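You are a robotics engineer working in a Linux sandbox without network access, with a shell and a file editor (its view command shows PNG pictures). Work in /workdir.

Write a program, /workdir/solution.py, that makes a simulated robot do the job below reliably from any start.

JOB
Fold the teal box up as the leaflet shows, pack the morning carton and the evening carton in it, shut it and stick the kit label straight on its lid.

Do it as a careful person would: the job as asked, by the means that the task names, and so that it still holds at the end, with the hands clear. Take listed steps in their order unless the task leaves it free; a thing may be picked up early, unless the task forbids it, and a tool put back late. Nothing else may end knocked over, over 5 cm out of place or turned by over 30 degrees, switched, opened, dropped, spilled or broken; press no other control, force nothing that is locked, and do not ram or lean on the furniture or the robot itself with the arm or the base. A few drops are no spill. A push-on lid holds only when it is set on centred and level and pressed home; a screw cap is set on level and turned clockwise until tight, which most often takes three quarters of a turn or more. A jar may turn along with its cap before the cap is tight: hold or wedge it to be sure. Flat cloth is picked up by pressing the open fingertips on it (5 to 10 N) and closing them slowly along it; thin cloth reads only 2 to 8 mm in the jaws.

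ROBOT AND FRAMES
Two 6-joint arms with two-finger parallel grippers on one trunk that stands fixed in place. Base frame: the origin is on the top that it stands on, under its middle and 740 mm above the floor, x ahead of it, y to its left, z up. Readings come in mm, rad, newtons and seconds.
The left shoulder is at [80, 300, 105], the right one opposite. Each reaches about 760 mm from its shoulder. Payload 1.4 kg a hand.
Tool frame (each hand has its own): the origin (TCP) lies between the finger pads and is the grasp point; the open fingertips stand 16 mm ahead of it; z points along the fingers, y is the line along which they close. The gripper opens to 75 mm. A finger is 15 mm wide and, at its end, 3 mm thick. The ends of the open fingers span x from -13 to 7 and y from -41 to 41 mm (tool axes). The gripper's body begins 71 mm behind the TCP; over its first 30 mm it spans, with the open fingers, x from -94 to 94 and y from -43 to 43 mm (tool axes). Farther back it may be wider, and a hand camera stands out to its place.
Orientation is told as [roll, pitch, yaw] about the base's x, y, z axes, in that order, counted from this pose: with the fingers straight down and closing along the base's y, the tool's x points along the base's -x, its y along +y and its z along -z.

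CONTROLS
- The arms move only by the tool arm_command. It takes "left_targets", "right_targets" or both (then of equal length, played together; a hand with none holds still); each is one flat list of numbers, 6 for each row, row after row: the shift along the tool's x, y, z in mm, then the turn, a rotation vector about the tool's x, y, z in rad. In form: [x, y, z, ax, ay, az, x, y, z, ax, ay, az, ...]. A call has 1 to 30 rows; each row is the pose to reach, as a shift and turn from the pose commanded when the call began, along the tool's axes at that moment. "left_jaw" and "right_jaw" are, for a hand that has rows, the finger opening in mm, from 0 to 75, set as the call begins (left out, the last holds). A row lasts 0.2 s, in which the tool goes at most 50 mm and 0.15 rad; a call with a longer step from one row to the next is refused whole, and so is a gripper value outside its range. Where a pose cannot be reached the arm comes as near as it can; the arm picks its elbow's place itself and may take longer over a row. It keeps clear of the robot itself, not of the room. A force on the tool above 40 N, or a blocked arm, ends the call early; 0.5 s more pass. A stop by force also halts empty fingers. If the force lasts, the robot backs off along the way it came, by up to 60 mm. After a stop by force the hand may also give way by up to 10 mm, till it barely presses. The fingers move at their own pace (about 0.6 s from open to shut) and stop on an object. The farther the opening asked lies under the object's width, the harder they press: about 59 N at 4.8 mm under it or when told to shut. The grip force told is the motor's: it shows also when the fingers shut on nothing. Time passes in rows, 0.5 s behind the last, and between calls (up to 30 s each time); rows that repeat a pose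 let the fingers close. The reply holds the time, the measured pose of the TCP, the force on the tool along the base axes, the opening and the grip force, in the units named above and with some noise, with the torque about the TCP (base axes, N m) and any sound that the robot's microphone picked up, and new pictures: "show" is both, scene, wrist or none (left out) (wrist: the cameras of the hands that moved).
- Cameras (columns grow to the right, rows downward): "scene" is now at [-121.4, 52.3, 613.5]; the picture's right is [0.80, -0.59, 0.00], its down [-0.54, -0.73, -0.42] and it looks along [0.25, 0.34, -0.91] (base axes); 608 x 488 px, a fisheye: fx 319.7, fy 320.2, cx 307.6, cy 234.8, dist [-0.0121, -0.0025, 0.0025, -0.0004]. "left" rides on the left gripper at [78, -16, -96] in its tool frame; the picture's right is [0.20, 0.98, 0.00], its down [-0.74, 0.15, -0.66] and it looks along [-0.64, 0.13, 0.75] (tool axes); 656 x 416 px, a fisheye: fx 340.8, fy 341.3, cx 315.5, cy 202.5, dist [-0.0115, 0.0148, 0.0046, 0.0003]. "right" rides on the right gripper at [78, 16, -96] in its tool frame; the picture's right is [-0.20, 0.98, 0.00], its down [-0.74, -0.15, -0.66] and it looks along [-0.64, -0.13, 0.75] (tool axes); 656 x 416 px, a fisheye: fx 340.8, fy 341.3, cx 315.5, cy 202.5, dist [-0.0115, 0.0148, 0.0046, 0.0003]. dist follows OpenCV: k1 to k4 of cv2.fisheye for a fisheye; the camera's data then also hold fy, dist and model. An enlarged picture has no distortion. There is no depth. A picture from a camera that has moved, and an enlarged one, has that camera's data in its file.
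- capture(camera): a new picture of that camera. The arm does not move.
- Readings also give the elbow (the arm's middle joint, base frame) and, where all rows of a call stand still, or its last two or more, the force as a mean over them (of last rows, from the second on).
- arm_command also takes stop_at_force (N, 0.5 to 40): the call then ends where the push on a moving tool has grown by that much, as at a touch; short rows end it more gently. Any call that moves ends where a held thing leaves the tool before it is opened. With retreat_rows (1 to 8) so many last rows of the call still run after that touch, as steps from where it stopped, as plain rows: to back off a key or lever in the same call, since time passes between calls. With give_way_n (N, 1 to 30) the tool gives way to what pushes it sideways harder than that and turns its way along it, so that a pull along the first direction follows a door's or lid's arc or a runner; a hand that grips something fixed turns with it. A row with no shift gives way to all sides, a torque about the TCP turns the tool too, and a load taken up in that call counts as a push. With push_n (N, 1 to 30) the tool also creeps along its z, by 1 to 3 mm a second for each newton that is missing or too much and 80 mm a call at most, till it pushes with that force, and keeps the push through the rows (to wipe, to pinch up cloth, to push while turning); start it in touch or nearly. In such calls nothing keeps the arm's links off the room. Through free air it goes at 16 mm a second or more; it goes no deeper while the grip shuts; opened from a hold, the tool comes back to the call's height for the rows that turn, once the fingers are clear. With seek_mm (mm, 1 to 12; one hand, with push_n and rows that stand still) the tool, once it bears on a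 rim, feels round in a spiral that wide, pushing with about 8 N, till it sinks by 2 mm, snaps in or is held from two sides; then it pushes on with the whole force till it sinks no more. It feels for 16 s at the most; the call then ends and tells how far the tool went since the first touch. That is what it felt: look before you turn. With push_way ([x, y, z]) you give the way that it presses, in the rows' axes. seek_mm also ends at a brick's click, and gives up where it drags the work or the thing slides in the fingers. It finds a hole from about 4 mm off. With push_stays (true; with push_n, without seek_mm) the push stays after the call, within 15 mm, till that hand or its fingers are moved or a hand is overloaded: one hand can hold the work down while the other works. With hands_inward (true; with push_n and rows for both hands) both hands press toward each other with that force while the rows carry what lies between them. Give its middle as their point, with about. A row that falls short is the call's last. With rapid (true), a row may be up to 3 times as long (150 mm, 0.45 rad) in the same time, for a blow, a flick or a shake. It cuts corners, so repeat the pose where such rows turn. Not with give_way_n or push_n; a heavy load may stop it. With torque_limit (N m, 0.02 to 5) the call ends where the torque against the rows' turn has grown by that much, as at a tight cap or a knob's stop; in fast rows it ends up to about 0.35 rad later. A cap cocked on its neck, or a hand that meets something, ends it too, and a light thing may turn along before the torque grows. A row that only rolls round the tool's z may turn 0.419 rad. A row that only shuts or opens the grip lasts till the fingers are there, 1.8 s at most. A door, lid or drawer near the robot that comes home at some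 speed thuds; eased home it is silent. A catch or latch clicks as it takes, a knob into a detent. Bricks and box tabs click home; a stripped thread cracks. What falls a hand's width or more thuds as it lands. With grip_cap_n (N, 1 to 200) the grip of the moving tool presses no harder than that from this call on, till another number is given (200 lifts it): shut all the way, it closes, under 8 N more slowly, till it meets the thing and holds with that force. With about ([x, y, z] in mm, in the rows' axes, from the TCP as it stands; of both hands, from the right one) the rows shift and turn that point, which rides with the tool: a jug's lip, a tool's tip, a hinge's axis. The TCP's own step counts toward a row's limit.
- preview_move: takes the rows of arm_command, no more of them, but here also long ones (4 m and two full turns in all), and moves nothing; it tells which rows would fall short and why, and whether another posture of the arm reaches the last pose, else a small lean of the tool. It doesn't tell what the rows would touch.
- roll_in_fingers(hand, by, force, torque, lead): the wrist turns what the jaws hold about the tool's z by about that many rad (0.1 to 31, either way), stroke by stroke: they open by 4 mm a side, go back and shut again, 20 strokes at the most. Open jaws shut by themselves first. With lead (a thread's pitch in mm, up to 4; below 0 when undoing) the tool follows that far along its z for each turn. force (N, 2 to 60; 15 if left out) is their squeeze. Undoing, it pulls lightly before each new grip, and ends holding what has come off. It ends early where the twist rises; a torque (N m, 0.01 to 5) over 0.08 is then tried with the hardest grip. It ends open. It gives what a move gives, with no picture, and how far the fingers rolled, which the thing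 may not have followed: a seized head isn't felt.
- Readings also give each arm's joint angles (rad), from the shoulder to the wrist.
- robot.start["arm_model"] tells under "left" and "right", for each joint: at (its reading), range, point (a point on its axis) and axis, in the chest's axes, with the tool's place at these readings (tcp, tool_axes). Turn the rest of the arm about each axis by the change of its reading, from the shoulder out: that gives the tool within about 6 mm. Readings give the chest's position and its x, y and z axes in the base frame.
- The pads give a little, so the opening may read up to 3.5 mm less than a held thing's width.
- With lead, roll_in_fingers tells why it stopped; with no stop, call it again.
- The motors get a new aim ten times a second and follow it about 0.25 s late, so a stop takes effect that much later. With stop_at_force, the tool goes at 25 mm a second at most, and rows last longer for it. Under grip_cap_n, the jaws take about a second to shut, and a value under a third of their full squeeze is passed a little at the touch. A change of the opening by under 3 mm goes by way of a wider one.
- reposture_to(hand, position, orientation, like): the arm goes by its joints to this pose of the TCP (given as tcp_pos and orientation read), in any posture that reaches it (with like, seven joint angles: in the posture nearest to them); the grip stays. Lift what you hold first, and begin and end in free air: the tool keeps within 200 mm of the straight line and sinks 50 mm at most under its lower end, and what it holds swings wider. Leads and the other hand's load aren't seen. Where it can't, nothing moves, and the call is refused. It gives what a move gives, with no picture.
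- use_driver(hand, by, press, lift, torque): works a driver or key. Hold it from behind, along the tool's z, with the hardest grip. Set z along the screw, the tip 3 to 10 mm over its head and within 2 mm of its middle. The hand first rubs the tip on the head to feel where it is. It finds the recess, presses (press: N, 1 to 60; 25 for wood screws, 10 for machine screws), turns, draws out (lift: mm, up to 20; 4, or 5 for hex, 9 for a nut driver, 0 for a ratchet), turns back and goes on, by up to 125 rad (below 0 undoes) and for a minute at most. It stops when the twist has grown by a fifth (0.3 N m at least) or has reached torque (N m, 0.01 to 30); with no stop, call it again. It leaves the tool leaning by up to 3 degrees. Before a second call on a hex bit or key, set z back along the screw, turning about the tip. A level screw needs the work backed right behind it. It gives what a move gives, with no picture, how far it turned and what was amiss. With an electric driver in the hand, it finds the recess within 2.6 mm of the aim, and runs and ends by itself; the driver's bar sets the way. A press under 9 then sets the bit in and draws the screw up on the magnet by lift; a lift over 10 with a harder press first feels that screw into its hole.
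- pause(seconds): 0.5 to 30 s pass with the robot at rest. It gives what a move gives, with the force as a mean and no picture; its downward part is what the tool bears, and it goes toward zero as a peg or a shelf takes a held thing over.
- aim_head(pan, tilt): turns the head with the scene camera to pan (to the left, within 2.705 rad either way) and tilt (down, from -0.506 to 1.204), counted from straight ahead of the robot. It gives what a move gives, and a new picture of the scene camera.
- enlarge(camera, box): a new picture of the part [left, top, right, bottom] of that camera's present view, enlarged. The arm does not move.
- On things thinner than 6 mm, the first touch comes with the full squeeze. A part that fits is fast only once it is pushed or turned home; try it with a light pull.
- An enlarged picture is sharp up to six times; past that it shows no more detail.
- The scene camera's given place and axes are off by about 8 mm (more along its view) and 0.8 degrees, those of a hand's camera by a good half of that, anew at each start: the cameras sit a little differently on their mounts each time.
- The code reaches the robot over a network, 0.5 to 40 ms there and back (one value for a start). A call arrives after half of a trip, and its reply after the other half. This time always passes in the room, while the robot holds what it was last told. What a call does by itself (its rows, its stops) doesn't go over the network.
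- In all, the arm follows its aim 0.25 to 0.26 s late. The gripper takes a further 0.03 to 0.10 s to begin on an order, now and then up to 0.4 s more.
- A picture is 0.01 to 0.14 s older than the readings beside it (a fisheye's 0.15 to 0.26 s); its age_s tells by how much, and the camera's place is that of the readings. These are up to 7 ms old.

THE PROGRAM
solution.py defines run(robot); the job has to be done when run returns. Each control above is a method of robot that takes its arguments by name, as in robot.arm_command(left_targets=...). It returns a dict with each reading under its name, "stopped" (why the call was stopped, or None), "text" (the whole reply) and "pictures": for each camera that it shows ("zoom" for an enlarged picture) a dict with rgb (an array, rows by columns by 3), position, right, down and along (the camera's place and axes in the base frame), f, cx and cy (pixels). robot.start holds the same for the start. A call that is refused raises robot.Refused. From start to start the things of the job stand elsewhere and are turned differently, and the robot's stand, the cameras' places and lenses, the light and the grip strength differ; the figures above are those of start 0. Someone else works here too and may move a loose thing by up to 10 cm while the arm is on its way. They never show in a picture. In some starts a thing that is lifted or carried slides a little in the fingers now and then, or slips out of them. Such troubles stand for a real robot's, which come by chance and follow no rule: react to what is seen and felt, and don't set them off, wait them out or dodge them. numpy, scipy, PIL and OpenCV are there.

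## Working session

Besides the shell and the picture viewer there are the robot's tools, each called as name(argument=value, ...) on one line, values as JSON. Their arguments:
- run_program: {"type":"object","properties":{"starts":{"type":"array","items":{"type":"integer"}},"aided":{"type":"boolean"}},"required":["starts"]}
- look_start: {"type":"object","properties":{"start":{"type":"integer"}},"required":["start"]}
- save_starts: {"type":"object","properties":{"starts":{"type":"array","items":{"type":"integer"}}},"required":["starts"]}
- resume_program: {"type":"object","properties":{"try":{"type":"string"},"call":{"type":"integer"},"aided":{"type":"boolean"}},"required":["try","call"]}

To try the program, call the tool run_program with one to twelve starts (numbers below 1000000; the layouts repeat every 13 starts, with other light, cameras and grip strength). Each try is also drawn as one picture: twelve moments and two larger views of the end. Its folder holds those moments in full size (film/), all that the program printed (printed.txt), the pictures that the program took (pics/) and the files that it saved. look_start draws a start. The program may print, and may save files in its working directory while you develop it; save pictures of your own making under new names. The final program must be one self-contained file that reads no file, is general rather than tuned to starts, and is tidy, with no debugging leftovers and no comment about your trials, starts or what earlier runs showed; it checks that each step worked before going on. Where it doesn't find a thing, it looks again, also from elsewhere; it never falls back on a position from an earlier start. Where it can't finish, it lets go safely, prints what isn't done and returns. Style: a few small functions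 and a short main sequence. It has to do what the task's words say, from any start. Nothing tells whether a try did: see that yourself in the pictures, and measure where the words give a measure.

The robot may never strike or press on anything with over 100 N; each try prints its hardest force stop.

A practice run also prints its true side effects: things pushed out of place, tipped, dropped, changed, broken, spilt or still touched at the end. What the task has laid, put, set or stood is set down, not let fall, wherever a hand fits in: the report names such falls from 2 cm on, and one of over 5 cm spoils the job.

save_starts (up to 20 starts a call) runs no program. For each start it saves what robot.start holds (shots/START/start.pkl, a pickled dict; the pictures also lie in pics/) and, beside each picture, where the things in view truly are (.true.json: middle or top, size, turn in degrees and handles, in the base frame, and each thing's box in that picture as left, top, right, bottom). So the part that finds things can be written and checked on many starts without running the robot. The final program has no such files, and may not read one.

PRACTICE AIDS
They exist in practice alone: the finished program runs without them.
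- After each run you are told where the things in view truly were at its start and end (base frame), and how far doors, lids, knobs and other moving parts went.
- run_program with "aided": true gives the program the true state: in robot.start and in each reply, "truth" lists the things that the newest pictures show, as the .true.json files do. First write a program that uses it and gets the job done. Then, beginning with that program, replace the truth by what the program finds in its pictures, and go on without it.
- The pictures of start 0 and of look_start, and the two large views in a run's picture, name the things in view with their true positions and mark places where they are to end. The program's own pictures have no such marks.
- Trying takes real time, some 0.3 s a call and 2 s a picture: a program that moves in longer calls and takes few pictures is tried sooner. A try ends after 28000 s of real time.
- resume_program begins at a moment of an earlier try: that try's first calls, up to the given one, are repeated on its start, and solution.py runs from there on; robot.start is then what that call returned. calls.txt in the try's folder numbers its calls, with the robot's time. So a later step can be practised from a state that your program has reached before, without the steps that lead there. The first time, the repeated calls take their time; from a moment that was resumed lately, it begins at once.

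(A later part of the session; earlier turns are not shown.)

View /workdir/pics/m.png

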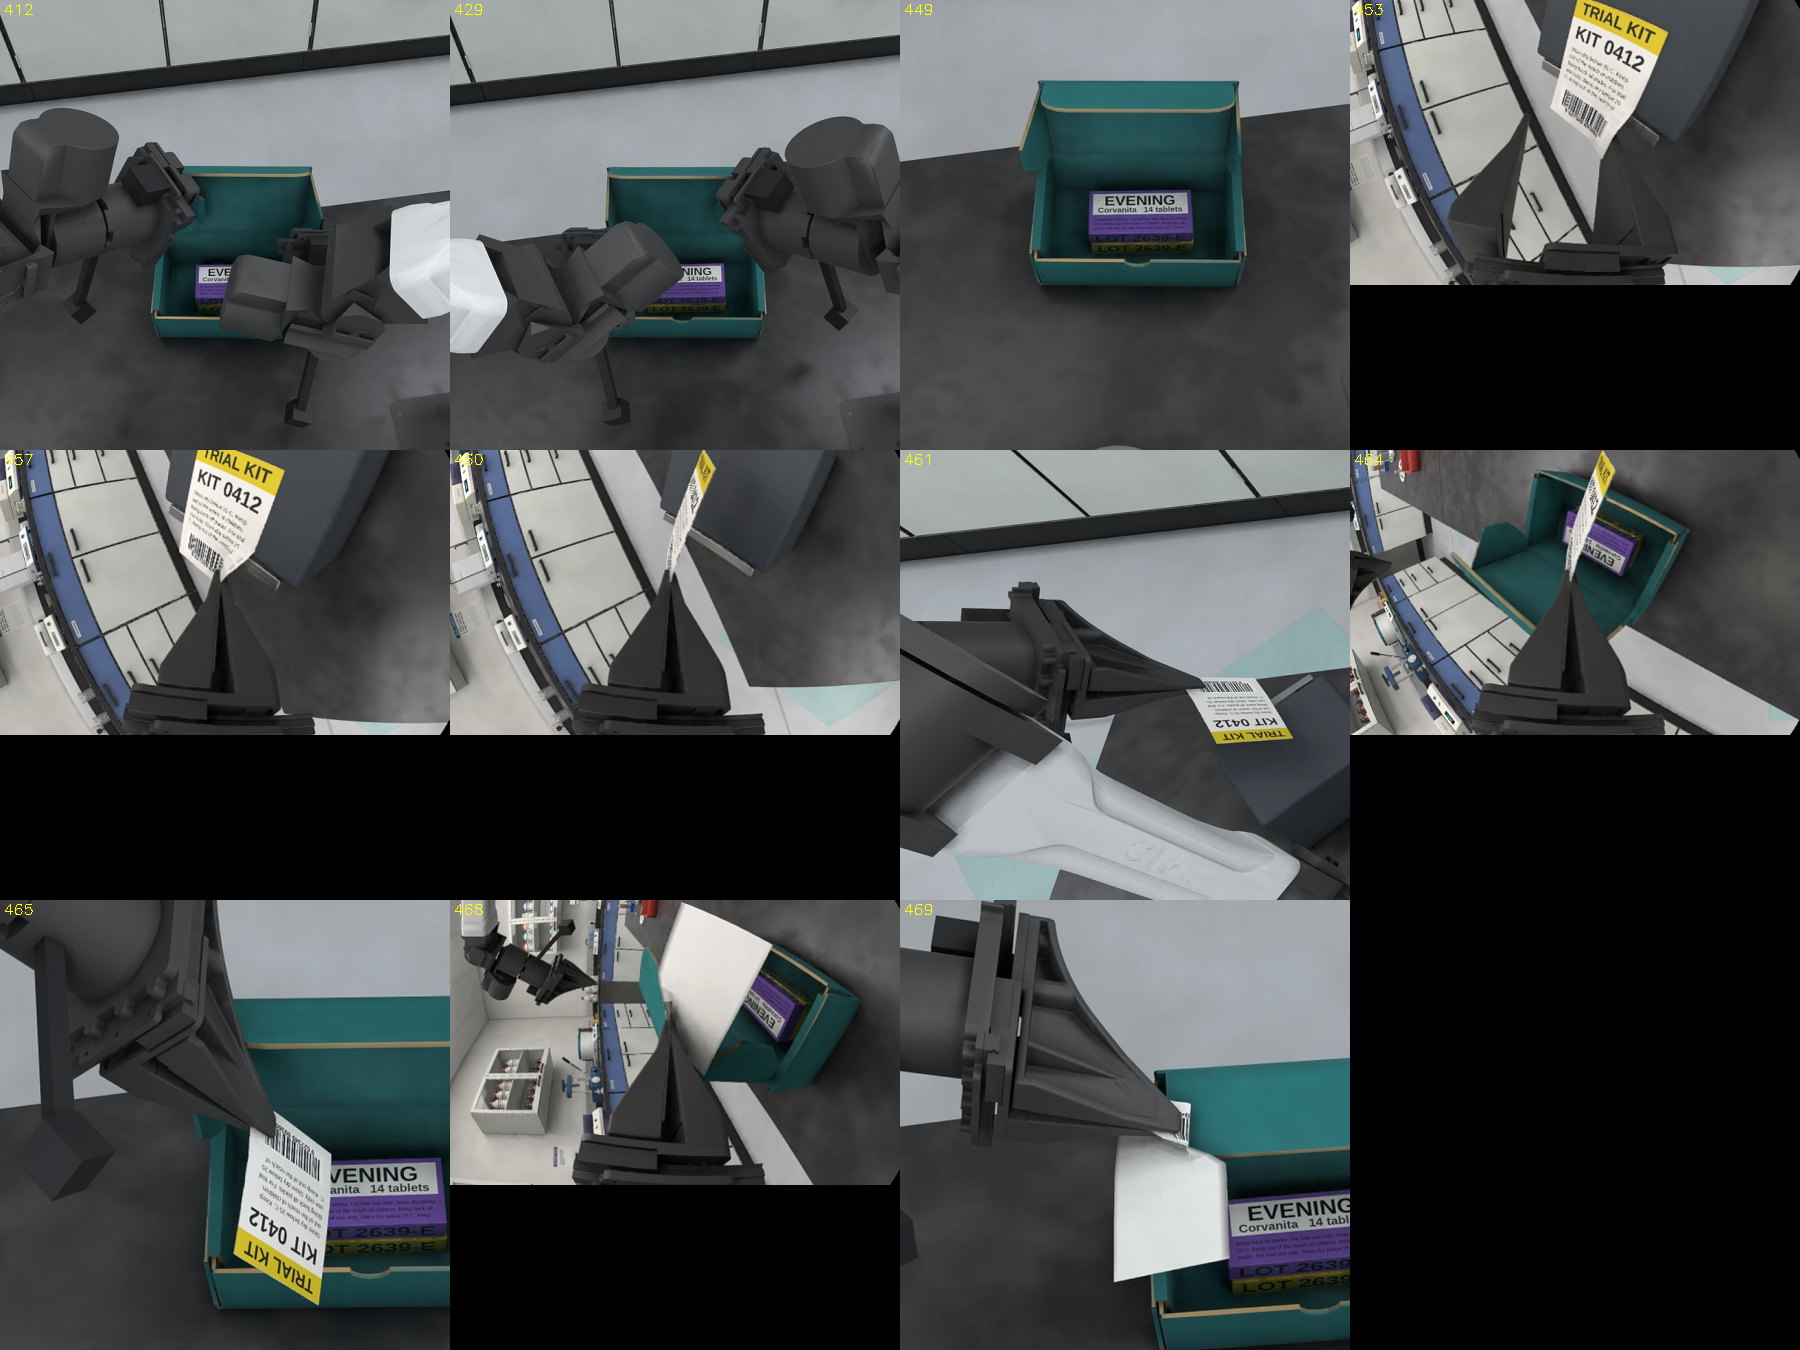

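```bash
cd /workdir; wc -l dev/*.py
```

```text
    40 dev/ana.py
    69 dev/box.py
    55 dev/cal.py
     7 dev/calls.py
    15 dev/e1.py
    31 dev/e2.py
    43 dev/e3.py
    64 dev/e4.py
    34 dev/e5.py
    30 dev/e6.py
     6 dev/e7.py
    25 dev/e8.py
    20 dev/e9.py
    73 dev/fake.py
   195 dev/fold.py
    56 dev/geo.py
   117 dev/kin.py
    71 dev/lab.py
    47 dev/label.py
   136 dev/lay.py
    91 dev/lid.py
    11 dev/main.py
    26 dev/mont.py
    43 dev/pack.py
   239 dev/rig.py
    28 dev/rig0.py
   145 dev/see.py
     6 dev/show.py
    82 dev/side.py
    20 dev/t1.py
    17 dev/t10.py
    19 dev/t2.py
    15 dev/t3.py
    17 dev/t4.py
    23 dev/t5.py
    17 dev/t6.py
    16 dev/t7.py
    12 dev/t8.py
    26 dev/t9.py
    10 dev/tf.py
  1997 total
```

```bash
cd /workdir/dev; cat kin.py box.py rig.py
```

```text
import numpy as np
from scipy.spatial.transform import Rotation

SIDE = {"left": 1.0, "right": -1.0}
DOWN = np.diag([-1.0, 1.0, -1.0])
UPPER_ARM, FOREARM, FOREARM_BEND = 264.0, np.hypot(245.0, 60.0), np.arctan2(60.0, 245.0)
WRIST, HAND, CRANK = 74.0, 166.3, 44.0
LOW = np.array([-2.0, -1.536, 0.6, -1.536, 0.035, -2.059])
HIGH = np.array([1.85, 2.059, 3.054, 1.536, 3.107, 2.059])


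def turn(axis, angle):
    c, s = np.cos(angle), np.sin(angle)
    i, j = {"x": (1, 2), "y": (2, 0), "z": (0, 1)}[axis]
    T = np.eye(4)
    T[i, i], T[i, j], T[j, i], T[j, j] = c, -s, s, c
    return T


def shift(x=0.0, y=0.0, z=0.0):
    T = np.eye(4)
    T[:3, 3] = x, y, z
    return T


def frame(R, p):
    T = np.eye(4)
    T[:3, :3], T[:3, 3] = R, p
    return T


def inverse(T):
    return frame(T[:3, :3].T, -T[:3, :3].T @ T[:3, 3])


def carry(T, points):
    return np.asarray(points, float) @ T[:3, :3].T + T[:3, 3]


def unit(v):
    v = np.asarray(v, float)
    return v / np.linalg.norm(v, axis=-1, keepdims=True)


def to_row(T):
    return np.r_[T[:3, 3], Rotation.from_matrix(T[:3, :3]).as_rotvec()]


def from_row(row):
    return frame(Rotation.from_rotvec(row[3:6]).as_matrix(), row[:3])


def links(hand, q):
    """Frames of shoulder, elbow, wrist, hand root and tool at the joint angles q."""
    s = SIDE[hand]
    shoulder = shift(60, 300 * s, 105) @ turn("z", -s * q[0]) @ shift(20) @ turn("y", q[1])
    elbow = shoulder @ shift(z=UPPER_ARM) @ turn("y", q[2] - np.pi / 2)
    wrist = elbow @ shift(245, 0, 60) @ turn("y", q[3])
    root = wrist @ shift(WRIST) @ turn("z", s * (q[4] - np.pi / 2))
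    tool = root @ turn("x", -s * q[5]) @ shift(HAND, 0, -CRANK) @ turn("y", np.pi / 2)
    return shoulder, elbow, wrist, root, tool


def forward(hand, q):
    return links(hand, q)[-1]


def joints(hand, T):
    """Joint angles that put the tool at T, whether or not they lie within their ranges."""
    s = SIDE[hand]
    root = carry(T, [-CRANK, 0, -HAND]) - [60, 300 * s, 105]
    heading = np.arctan2(root[1], root[0])
    R = turn("z", -heading)[:3, :3] @ T[:3, :3]
    swing, pitch = np.arcsin(np.clip(R[1, 2], -1, 1)), np.arctan2(-R[2, 2], R[0, 2])
    out = np.hypot(root[0], root[1]) - 20 - WRIST * np.cos(pitch)
    up = root[2] + WRIST * np.sin(pitch)
    bend = np.arccos(np.clip((out**2 + up**2 - UPPER_ARM**2 - FOREARM**2) / (2 * UPPER_ARM * FOREARM), -1, 1))
    lean = np.arctan2(out, up) - np.arctan2(FOREARM * np.sin(bend), UPPER_ARM + FOREARM * np.cos(bend))
    elbow = bend + FOREARM_BEND
    x = ((turn("y", pitch) @ turn("z", swing))[:3, :3].T @ R)[:, 0]
    return np.array([-s * heading, lean, elbow, pitch - lean - elbow + np.pi / 2, np.pi / 2 + s * swing, -s * np.arctan2(x[1], -x[2])])


def margin(hand, T):
    q = joints(hand, T)
    return min((q - LOW).min(), (HIGH - q).min())


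def rpy_pose(p, rpy):
    return frame(Rotation.from_euler("xyz", rpy).as_matrix() @ DOWN, p)


def pose_rpy(T):
    return Rotation.from_matrix(T[:3, :3] @ DOWN).as_euler("xyz")


def aim(p, z, x):
    """Pose at p with the fingers along z and the camera's side as near to x as may be."""
    z = unit(z)
    y = unit(np.cross(z, x))
    return frame(np.c_[np.cross(y, z), y, z], p)


def between(A, B, step=20.0, swing=0.1, least=1):
    """Poses on the straight way from A (left out) to B."""
    row = to_row(inverse(A) @ B)
    n = int(np.ceil(max(np.linalg.norm(row[:3]) / step, np.linalg.norm(row[3:]) / swing, least, 1)))
    return [A @ from_row(row * (i + 1) / n) for i in range(n)]


def jacobian(hand, q, point):
    """How a point that rides with the tool moves and how the tool turns with each joint."""
    s = SIDE[hand]
    shoulder, elbow, wrist, root, _ = links(hand, q)
    axes = np.array([[0, 0, -s], shoulder[:3, 1], elbow[:3, 1], wrist[:3, 1], s * root[:3, 2], -s * root[:3, 0]])
    pivots = np.array([[60, 300 * s, 0]] + [F[:3, 3] for F in (shoulder, elbow, wrist, root, root)])
    return np.c_[np.cross(axes, point - pivots), axes].T
from kin import *

CARD = 3.0
# Panels of the flat blank: parent, direction from the crease, distance of the crease, corners counter-clockwise.
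# The box's x points to its right, its y to the lid. Middle panels give their right half alone.
MIDDLE_PANELS = {
    "base": (None, (0, 1), 0, [(88.2, -51.5), (88.2, 51.5)]),
    "front": ("base", (0, -1), 51.5, [(85, -110.3), (85, -51.5)]),
    "back": ("base", (0, 1), 51.5, [(85, 51.5), (85, 110.5)]),
    "lid": ("back", (0, 1), 110.5, [(76.6, 110.5), (76.6, 210)]),
    "tuck": ("lid", (0, 1), 210, [(72.8, 210), (72.8, 242.5), (71.2, 250), (66.8, 256.4), (60.4, 260.7), (52.8, 262.3)]),
}
SIDE_PANELS = {
    "outer": ("base", 88.2, [(88.2, -53), (147.3, -53), (147.3, 53), (88.2, 53)]),
    "top": ("outer", 147.3, [(147.3, -49), (154.1, -48.6), (154.1, 48.6), (147.3, 49)]),
    "inner": ("top", 154.1, [(154.1, -48.6), (210.5, -45.7), (210.5, 45.7), (154.1, 48.6)]),
    "front ear": ("front", 85, [(85, -108), (107, -106.7), (131.1, -92.5), (131.1, -58.5), (127.5, -54.8), (85, -54.8)]),
    "back ear": ("back", 85, [(85, 54.8), (127.5, 54.8), (131.1, 58.5), (131.1, 92.5), (107, 106.7), (85, 108)]),
    "wing": ("lid", 76.6, [(76.6, 112.5), (84, 113.3), (92, 117), (102, 124), (111, 133), (120, 144), (127, 155.3),
                           (127, 186), (76.6, 203.5)]),
}


def list_panels():
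    panels = {name: (parent, way, at, half + [(-x, y) for x, y in half[::-1]])
              for name, (parent, way, at, half) in MIDDLE_PANELS.items()}
    for side, s in (("right", 1), ("left", -1)):
        for name, (parent, at, corners) in SIDE_PANELS.items():
            parent = f"{side} {parent}" if parent in SIDE_PANELS else parent
            panels[f"{side} {name}"] = (parent, (s, 0), at, [(s * x, y) for x, y in corners[::s]])
    return panels


def list_rims(step=5.0):
    """Points along all panels' edges: the panel's number, the point and the edge's direction."""
    rims = []
    for number, (*_, corners) in enumerate(PANELS.values()):
        ring = np.c_[corners, np.zeros(len(corners))]
        for a, b in zip(ring, np.roll(ring, -1, 0)):
            n = max(1, int(np.linalg.norm(b - a) / step))
            rims += [(number, a + t * (b - a), unit(b - a) * (t > 0)) for t in np.r_[0, (np.arange(n) + 0.5) / n]]
    return [np.array(column) for column in zip(*rims)]


PANELS = list_panels()
RIM_PANEL, RIM_POINT, RIM_WAY = list_rims()


def panel_frames(folds):
    """Where each panel's flat coordinates have gone, given the creases' angles in degrees."""
    frames = {}
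    for name, (parent, (dx, dy), at, _) in PANELS.items():
        crease, angle = shift(dx * at, dy * at, CARD / 2), np.radians(folds.get(name, 0))
        bend = turn("x", dy * angle) if dy else turn("y", -dx * angle)
        frames[name] = frames.get(parent, np.eye(4)) @ crease @ bend @ inverse(crease)
    return frames


def folded(folds, panels, points):
    frames = np.array(list(panel_frames(folds).values()))[panels]
    return np.einsum("nij,nj->ni", frames[:, :3, :3], points) + frames[:, :3, 3]


def place(x, y, yaw):
    return shift(x, y) @ turn("z", yaw)


def place_of(T):
    return np.array([T[0, 3], T[1, 3], np.arctan2(T[1, 0], T[0, 0])])
from cal import *
import os  # dev

FRICTION = np.array([0.003, 0.0105, 0.010, 0.005, 0.007, 0.006])
STIFFNESS = np.array([80.0, 80.0, 80.0, 10.0, 10.0, 10.0])
PARKED = np.array([-0.3, -0.3, 1.75, 1.1, 1.57, 0.0])
UPRIGHT = aim([0, 0, 0], [0, 0, -1], [0, -1, 0])
TIP, CORNER = (0.5, 0.0, 16.0), (5.8, 0.0, 16.0)
# Balls that cover fingers, wrist, camera, gripper and arm: link, middle and radius.
BALLS = [(4, (-18, 0, -28), 26), (3, (0, 0, 0), 44), (2, (74, 0, 62), 44), (2, (15, 0, 20), 50), (4, (87, -18, -108), 21),
         (4, (-44, 0, -115), 36), *((4, (x, y, -74), 29) for x in (-77, -11) for y in (-25, 25)),
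         *((1, (x, 0, 60), 40) for x in (60, 105, 150, 195)), (1, (0, 0, 0), 55), (0, (0, 0, 205), 42)]


class Trouble(Exception):
    pass


class Slip(Trouble):
    pass


def check(good, complaint):
    if os.environ.get("FAKE"): return  # dev
    if not good:
        raise Trouble(complaint)


def best(options):
    return max(options, key=lambda option: option[0])


def balls(hand, q, jaw=None):
    """The balls' middles and radii; given the jaw's opening, with two more round the fingertips."""
    frames, tips = links(hand, q), [] if jaw is None else [(4, (-3, s * jaw / 2, 3), 14) for s in (1, -1)]
    return np.array([[*carry(frames[i], np.multiply(c, [1, SIDE[hand], 1])), r] for i, c, r in BALLS + tips])


def gap(a, b):
    return (np.linalg.norm(a[:, None, :3] - b[:, :3], axis=2) - a[:, None, 3] - b[:, 3]).min()


def post_gap(a, posts):
    aside = np.linalg.norm(a[:, None, :2] - posts[:, :2], axis=2) - posts[:, 2]
    return (np.maximum(aside, a[:, None, 2] - posts[:, 3]) - a[:, None, 3]).min()


class Arm:
    """One arm, led through stations: true poses, each with the force that the fingertips are to exert there."""

    def __init__(self, rig, hand):
        self.rig, self.hand, self.side, self.errors = rig, hand, -SIDE[hand], ERROR_MEAN
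        self.hear(rig.state)
        self.restart(self.read, lost=True)

    def restart(self, sent, lost):
        self.sent, self.wanted, self.lost = sent, joints(self.hand, sent), lost
        self.drag, self.push = np.zeros(6), np.zeros(3)

    def hear(self, state):
        self.read = rpy_pose(state[self.hand + "_tcp_pos"], state[self.hand + "_orientation"])
        self.q, self.width = joints(self.hand, self.read), state[self.hand + "_gripper_width"]

    @property
    def other(self):
        return self.rig.arms["left" if self.hand == "right" else "right"]

    @property
    def strain(self):
        return joints(self.hand, self.sent) - FRICTION * self.drag - self.q

    @property
    def pose(self):
        torques = gravity_torques(self.hand, self.q) - (STIFFNESS * self.strain)[1:5]
        return true_pose(self.hand, self.errors, self.q, torques)

    @property
    def goal(self):
        return true_pose(self.hand, self.errors, self.wanted)

    @property
    def felt(self):
        """The force that the fingertips exert, told by how far the soft joints give way."""
        levers = 1e-3 * jacobian(self.hand, self.q, carry(self.read, TIP))[:3] / (STIFFNESS * FRICTION)
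        return np.linalg.lstsq(levers.T, self.strain / FRICTION, rcond=None)[0]

    def at(self, where, stance, point=TIP, push=(0, 0, 0), box=None):
        """A station in the box's frame, mirrored so that x points to this hand's own side.

        The stance gives in degrees the hand's lean outward, its lean to the front and its spin from the front outward.
        """
        mirror, (out, front, spin) = np.array([self.side, 1, 1]), np.radians(stance)
        T = shift(*mirror * where) @ turn("y", self.side * out) @ turn("x", front) @ turn("z", self.side * spin)
        box = self.rig.box if box is None else box
        return box @ T @ UPRIGHT @ shift(*-mirror[[1, 0, 2]] * point), box[:3, :3] @ (mirror * push)

    def where(self, point=TIP, pose=None):
        mirror = np.array([self.side, 1, 1])
        return mirror * carry(inverse(self.rig.box) @ (self.pose if pose is None else pose), mirror[[1, 0, 2]] * point)

    def lag(self, station):
        """How far the fingers have given way sideways from a station, in the axes that stations are given in."""
        behind = (inverse(self.pose) @ station[0])[:2, 3]
        return [self.side, 1, 1] * (self.rig.box[:3, :3].T @ self.pose[:3, :2] @ behind)

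    def room(self, T):
        """Millimetres by which a pose keeps clear of the joints' limits, the robot's own body and the things about."""
        return min(200 * (margin(self.hand, T) - 0.05), post_gap(balls(self.hand, joints(self.hand, T)), self.rig.posts()))

    def solve(self, T):
        q = joints(self.hand, T)
        for _ in range(4):
            q = joints(self.hand, T @ inverse(true_pose(self.hand, self.errors, q)) @ forward(self.hand, q))
        return np.clip(q, LOW + 0.03, HIGH - 0.03)

    def rows(self, path):
        """Rows that lead by as much as the joints' friction and the force will hold the arm back."""
        begin, rows = inverse(self.sent), []
        for T, push in path:
            q = self.solve(T)
            self.drag = np.clip(self.drag + 3 * (q - self.wanted) / FRICTION, -1, 1)
            lead = 1e-3 * push @ jacobian(self.hand, q, carry(forward(self.hand, q), TIP))[:3] / STIFFNESS
            self.wanted, self.push, self.last = q, push, (T, push)
            self.sent = forward(self.hand, np.clip(q + lead + FRICTION * self.drag, LOW + 0.015, HIGH - 0.015))
            rows += to_row(begin @ self.sent).tolist()
        return rows

    def way(self, stations, step=25.0):
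        path = [(self.goal, self.push)]
        for station in stations:
            T, push = station if isinstance(station, tuple) else (station, np.zeros(3))
            last, pushed = path[-1]
            poses = between(last, T, step, 0.085, np.linalg.norm(push - pushed) / 2.5)
            path += [(P, pushed + (push - pushed) * (i + 1) / len(poses)) for i, P in enumerate(poses)]
        return path[1:]

    def move(self, *stations, jaw=None, step=25.0, rest=0, **options):
        path = self.way(stations, step)
        self.rig.play({self: path + path[-1:] * rest}, jaw, **options)

    def rise(self, height, **options):
        self.move(self.goal, shift(z=height) @ self.goal, **options)

    def route(self, end):
        """Joint angles by which the arm gets to the end with the most room, straight or by way of two more postures."""
        about = [balls(self.other.hand, self.other.q, self.other.width)]
        if self.rig.box is not None:
            about.append(self.rig.rims())
        about, posts, chance = np.concatenate(about), self.rig.posts(), np.random.default_rng(0)

        def room(q):
            hand = balls(self.hand, q, self.width)
            reach = carry(turn("z", SIDE[self.hand] * q[0]) @ shift(-60, -300 * SIDE[self.hand]), hand[1, :3])[0]
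            return min(gap(hand, about), post_gap(hand, posts), reach - 90)

        def shortfall(stops):
            way = np.concatenate([np.linspace(a, b, 3 + int(8 * np.abs(b - a).max()))[1:] for a, b in zip(stops, stops[1:])])
            needed = np.minimum((np.abs(way[:, None] - stops[[0, -1]]).max(2) * 40 + ends).min(1), 25)
            return np.linalg.norm(np.maximum(needed - [room(q) for q in way], 0), 4)

        stops, ends = np.linspace(self.wanted, end, 4), [room(self.wanted) - 3, room(end) - 3]
        least, spare = shortfall(stops), np.array([0.1, 0.1, 0.1, 0.1, 0.5, 0.1])
        for size in np.resize([0.1, 0.2, 0.4], 300):
            if least < 3:
                break
            change = size * (chance.normal(0, 0.6, 6) + chance.uniform(0, 2, 6) * (PARKED - stops[1:3].mean(0)))
            other = stops.copy()
            other[1:3] = np.clip(stops[1:3] + chance.uniform(0, 1, (2, 1)) * change, LOW + spare, HIGH - spare)
            if (short := shortfall(other)) < least:
                stops, least = other, short
        if least > 25:
            raise Trouble(f"the {self.hand} arm finds no free way")
        return stops

    def travel(self, station, jaw=None):
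        """Goes through free air to a station, joint by joint."""
        if self.lost:
            T = shift(z=5) @ self.read
            self.rig.call("reposture_to", hand=self.hand, position=T[:3, 3].tolist(), orientation=pose_rpy(T).tolist())
            self.restart(T, lost=False)
        stops, path = self.route(self.solve(station[0] if isinstance(station, tuple) else station)), []
        for a, b in zip(stops, stops[1:]):
            fine = [forward(self.hand, q) for q in np.linspace(a, b, 13)]
            steps = np.array([to_row(inverse(A) @ B) for A, B in zip(fine, fine[1:])]).reshape(-1, 2, 3)
            n = int(12 * (np.linalg.norm(steps, axis=2) / [36, 0.095]).max()) + 2
            path += [(true_pose(self.hand, self.errors, q), np.zeros(3)) for q in np.linspace(a, b, n)[1:]]
        self.rig.play({self: path}, jaw)

    def park(self):
        self.travel(forward(self.hand, PARKED))

    def look(self):
        self.rig.call("pause", seconds=0.5)
        view = View(self.rig.robot.capture(camera=self.hand)["pictures"][self.hand])
        view.pose = self.pose @ mount(self.hand) @ from_row(self.errors[16:])
        return view


class Rig:
    """The robot, and what is known of the box and of the things about it."""

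    def __init__(self, robot):
        self.robot, self.state = robot, robot.start
        self.arms = {hand: Arm(self, hand) for hand in SIDE}
        self.box, self.folds, self.things, self.clicked = None, {}, {}, False

    def call(self, control, **arguments):
        self.state = getattr(self.robot, control)(**arguments)
        self.clicked |= "click" in self.state["text"]
        for arm in self.arms.values():
            arm.hear(self.state)
        return self.state

    def posts(self):
        """Upright cylinders round the table, the robot's fixed parts and the things: x, y, radius and height."""
        fixed = [(0, 0, 2000, 0), (60, 300, 78, 180), (60, -300, 78, 180), (0, 0, 35, 900), (0, 0, 55, 50)]
        return np.array(fixed + [(*T[:2, 3], *((80, 76) if name == "feeder" else (48, 18))) for name, T in self.things.items()])

    def rims(self):
        """Points along the edges of the box's panels, as balls without a radius."""
        return np.pad(carry(self.box, folded(self.folds, RIM_PANEL[::3], RIM_POINT[::3])), [(0, 0), (0, 1)])

    def play(self, paths, jaw=None, **options):
        n = max(len(path) for path in paths.values())
        for i in range(0, n, 30):
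            order = dict(options)
            for arm, path in paths.items():
                order[arm.hand + "_targets"] = arm.rows((path + path[-1:] * n)[i:min(i + 30, n)])
                if jaw is not None and i == 0:
                    order[arm.hand + "_jaw"] = float(jaw)
            self.call("arm_command", **order)
            if self.state["stopped"] or "out of reach" in self.state["text"]:
                for arm in self.arms.values():
                    arm.restart(arm.read, lost=True)
                why = self.state["stopped"] or "a pose was out of reach"
                raise Slip(why) if "left the tool" in why else Trouble(why)

    def together(self, stations, jaw=None, step=25.0):
        self.play({arm: arm.way(stations(arm), step) for arm in self.arms.values()}, jaw)
```

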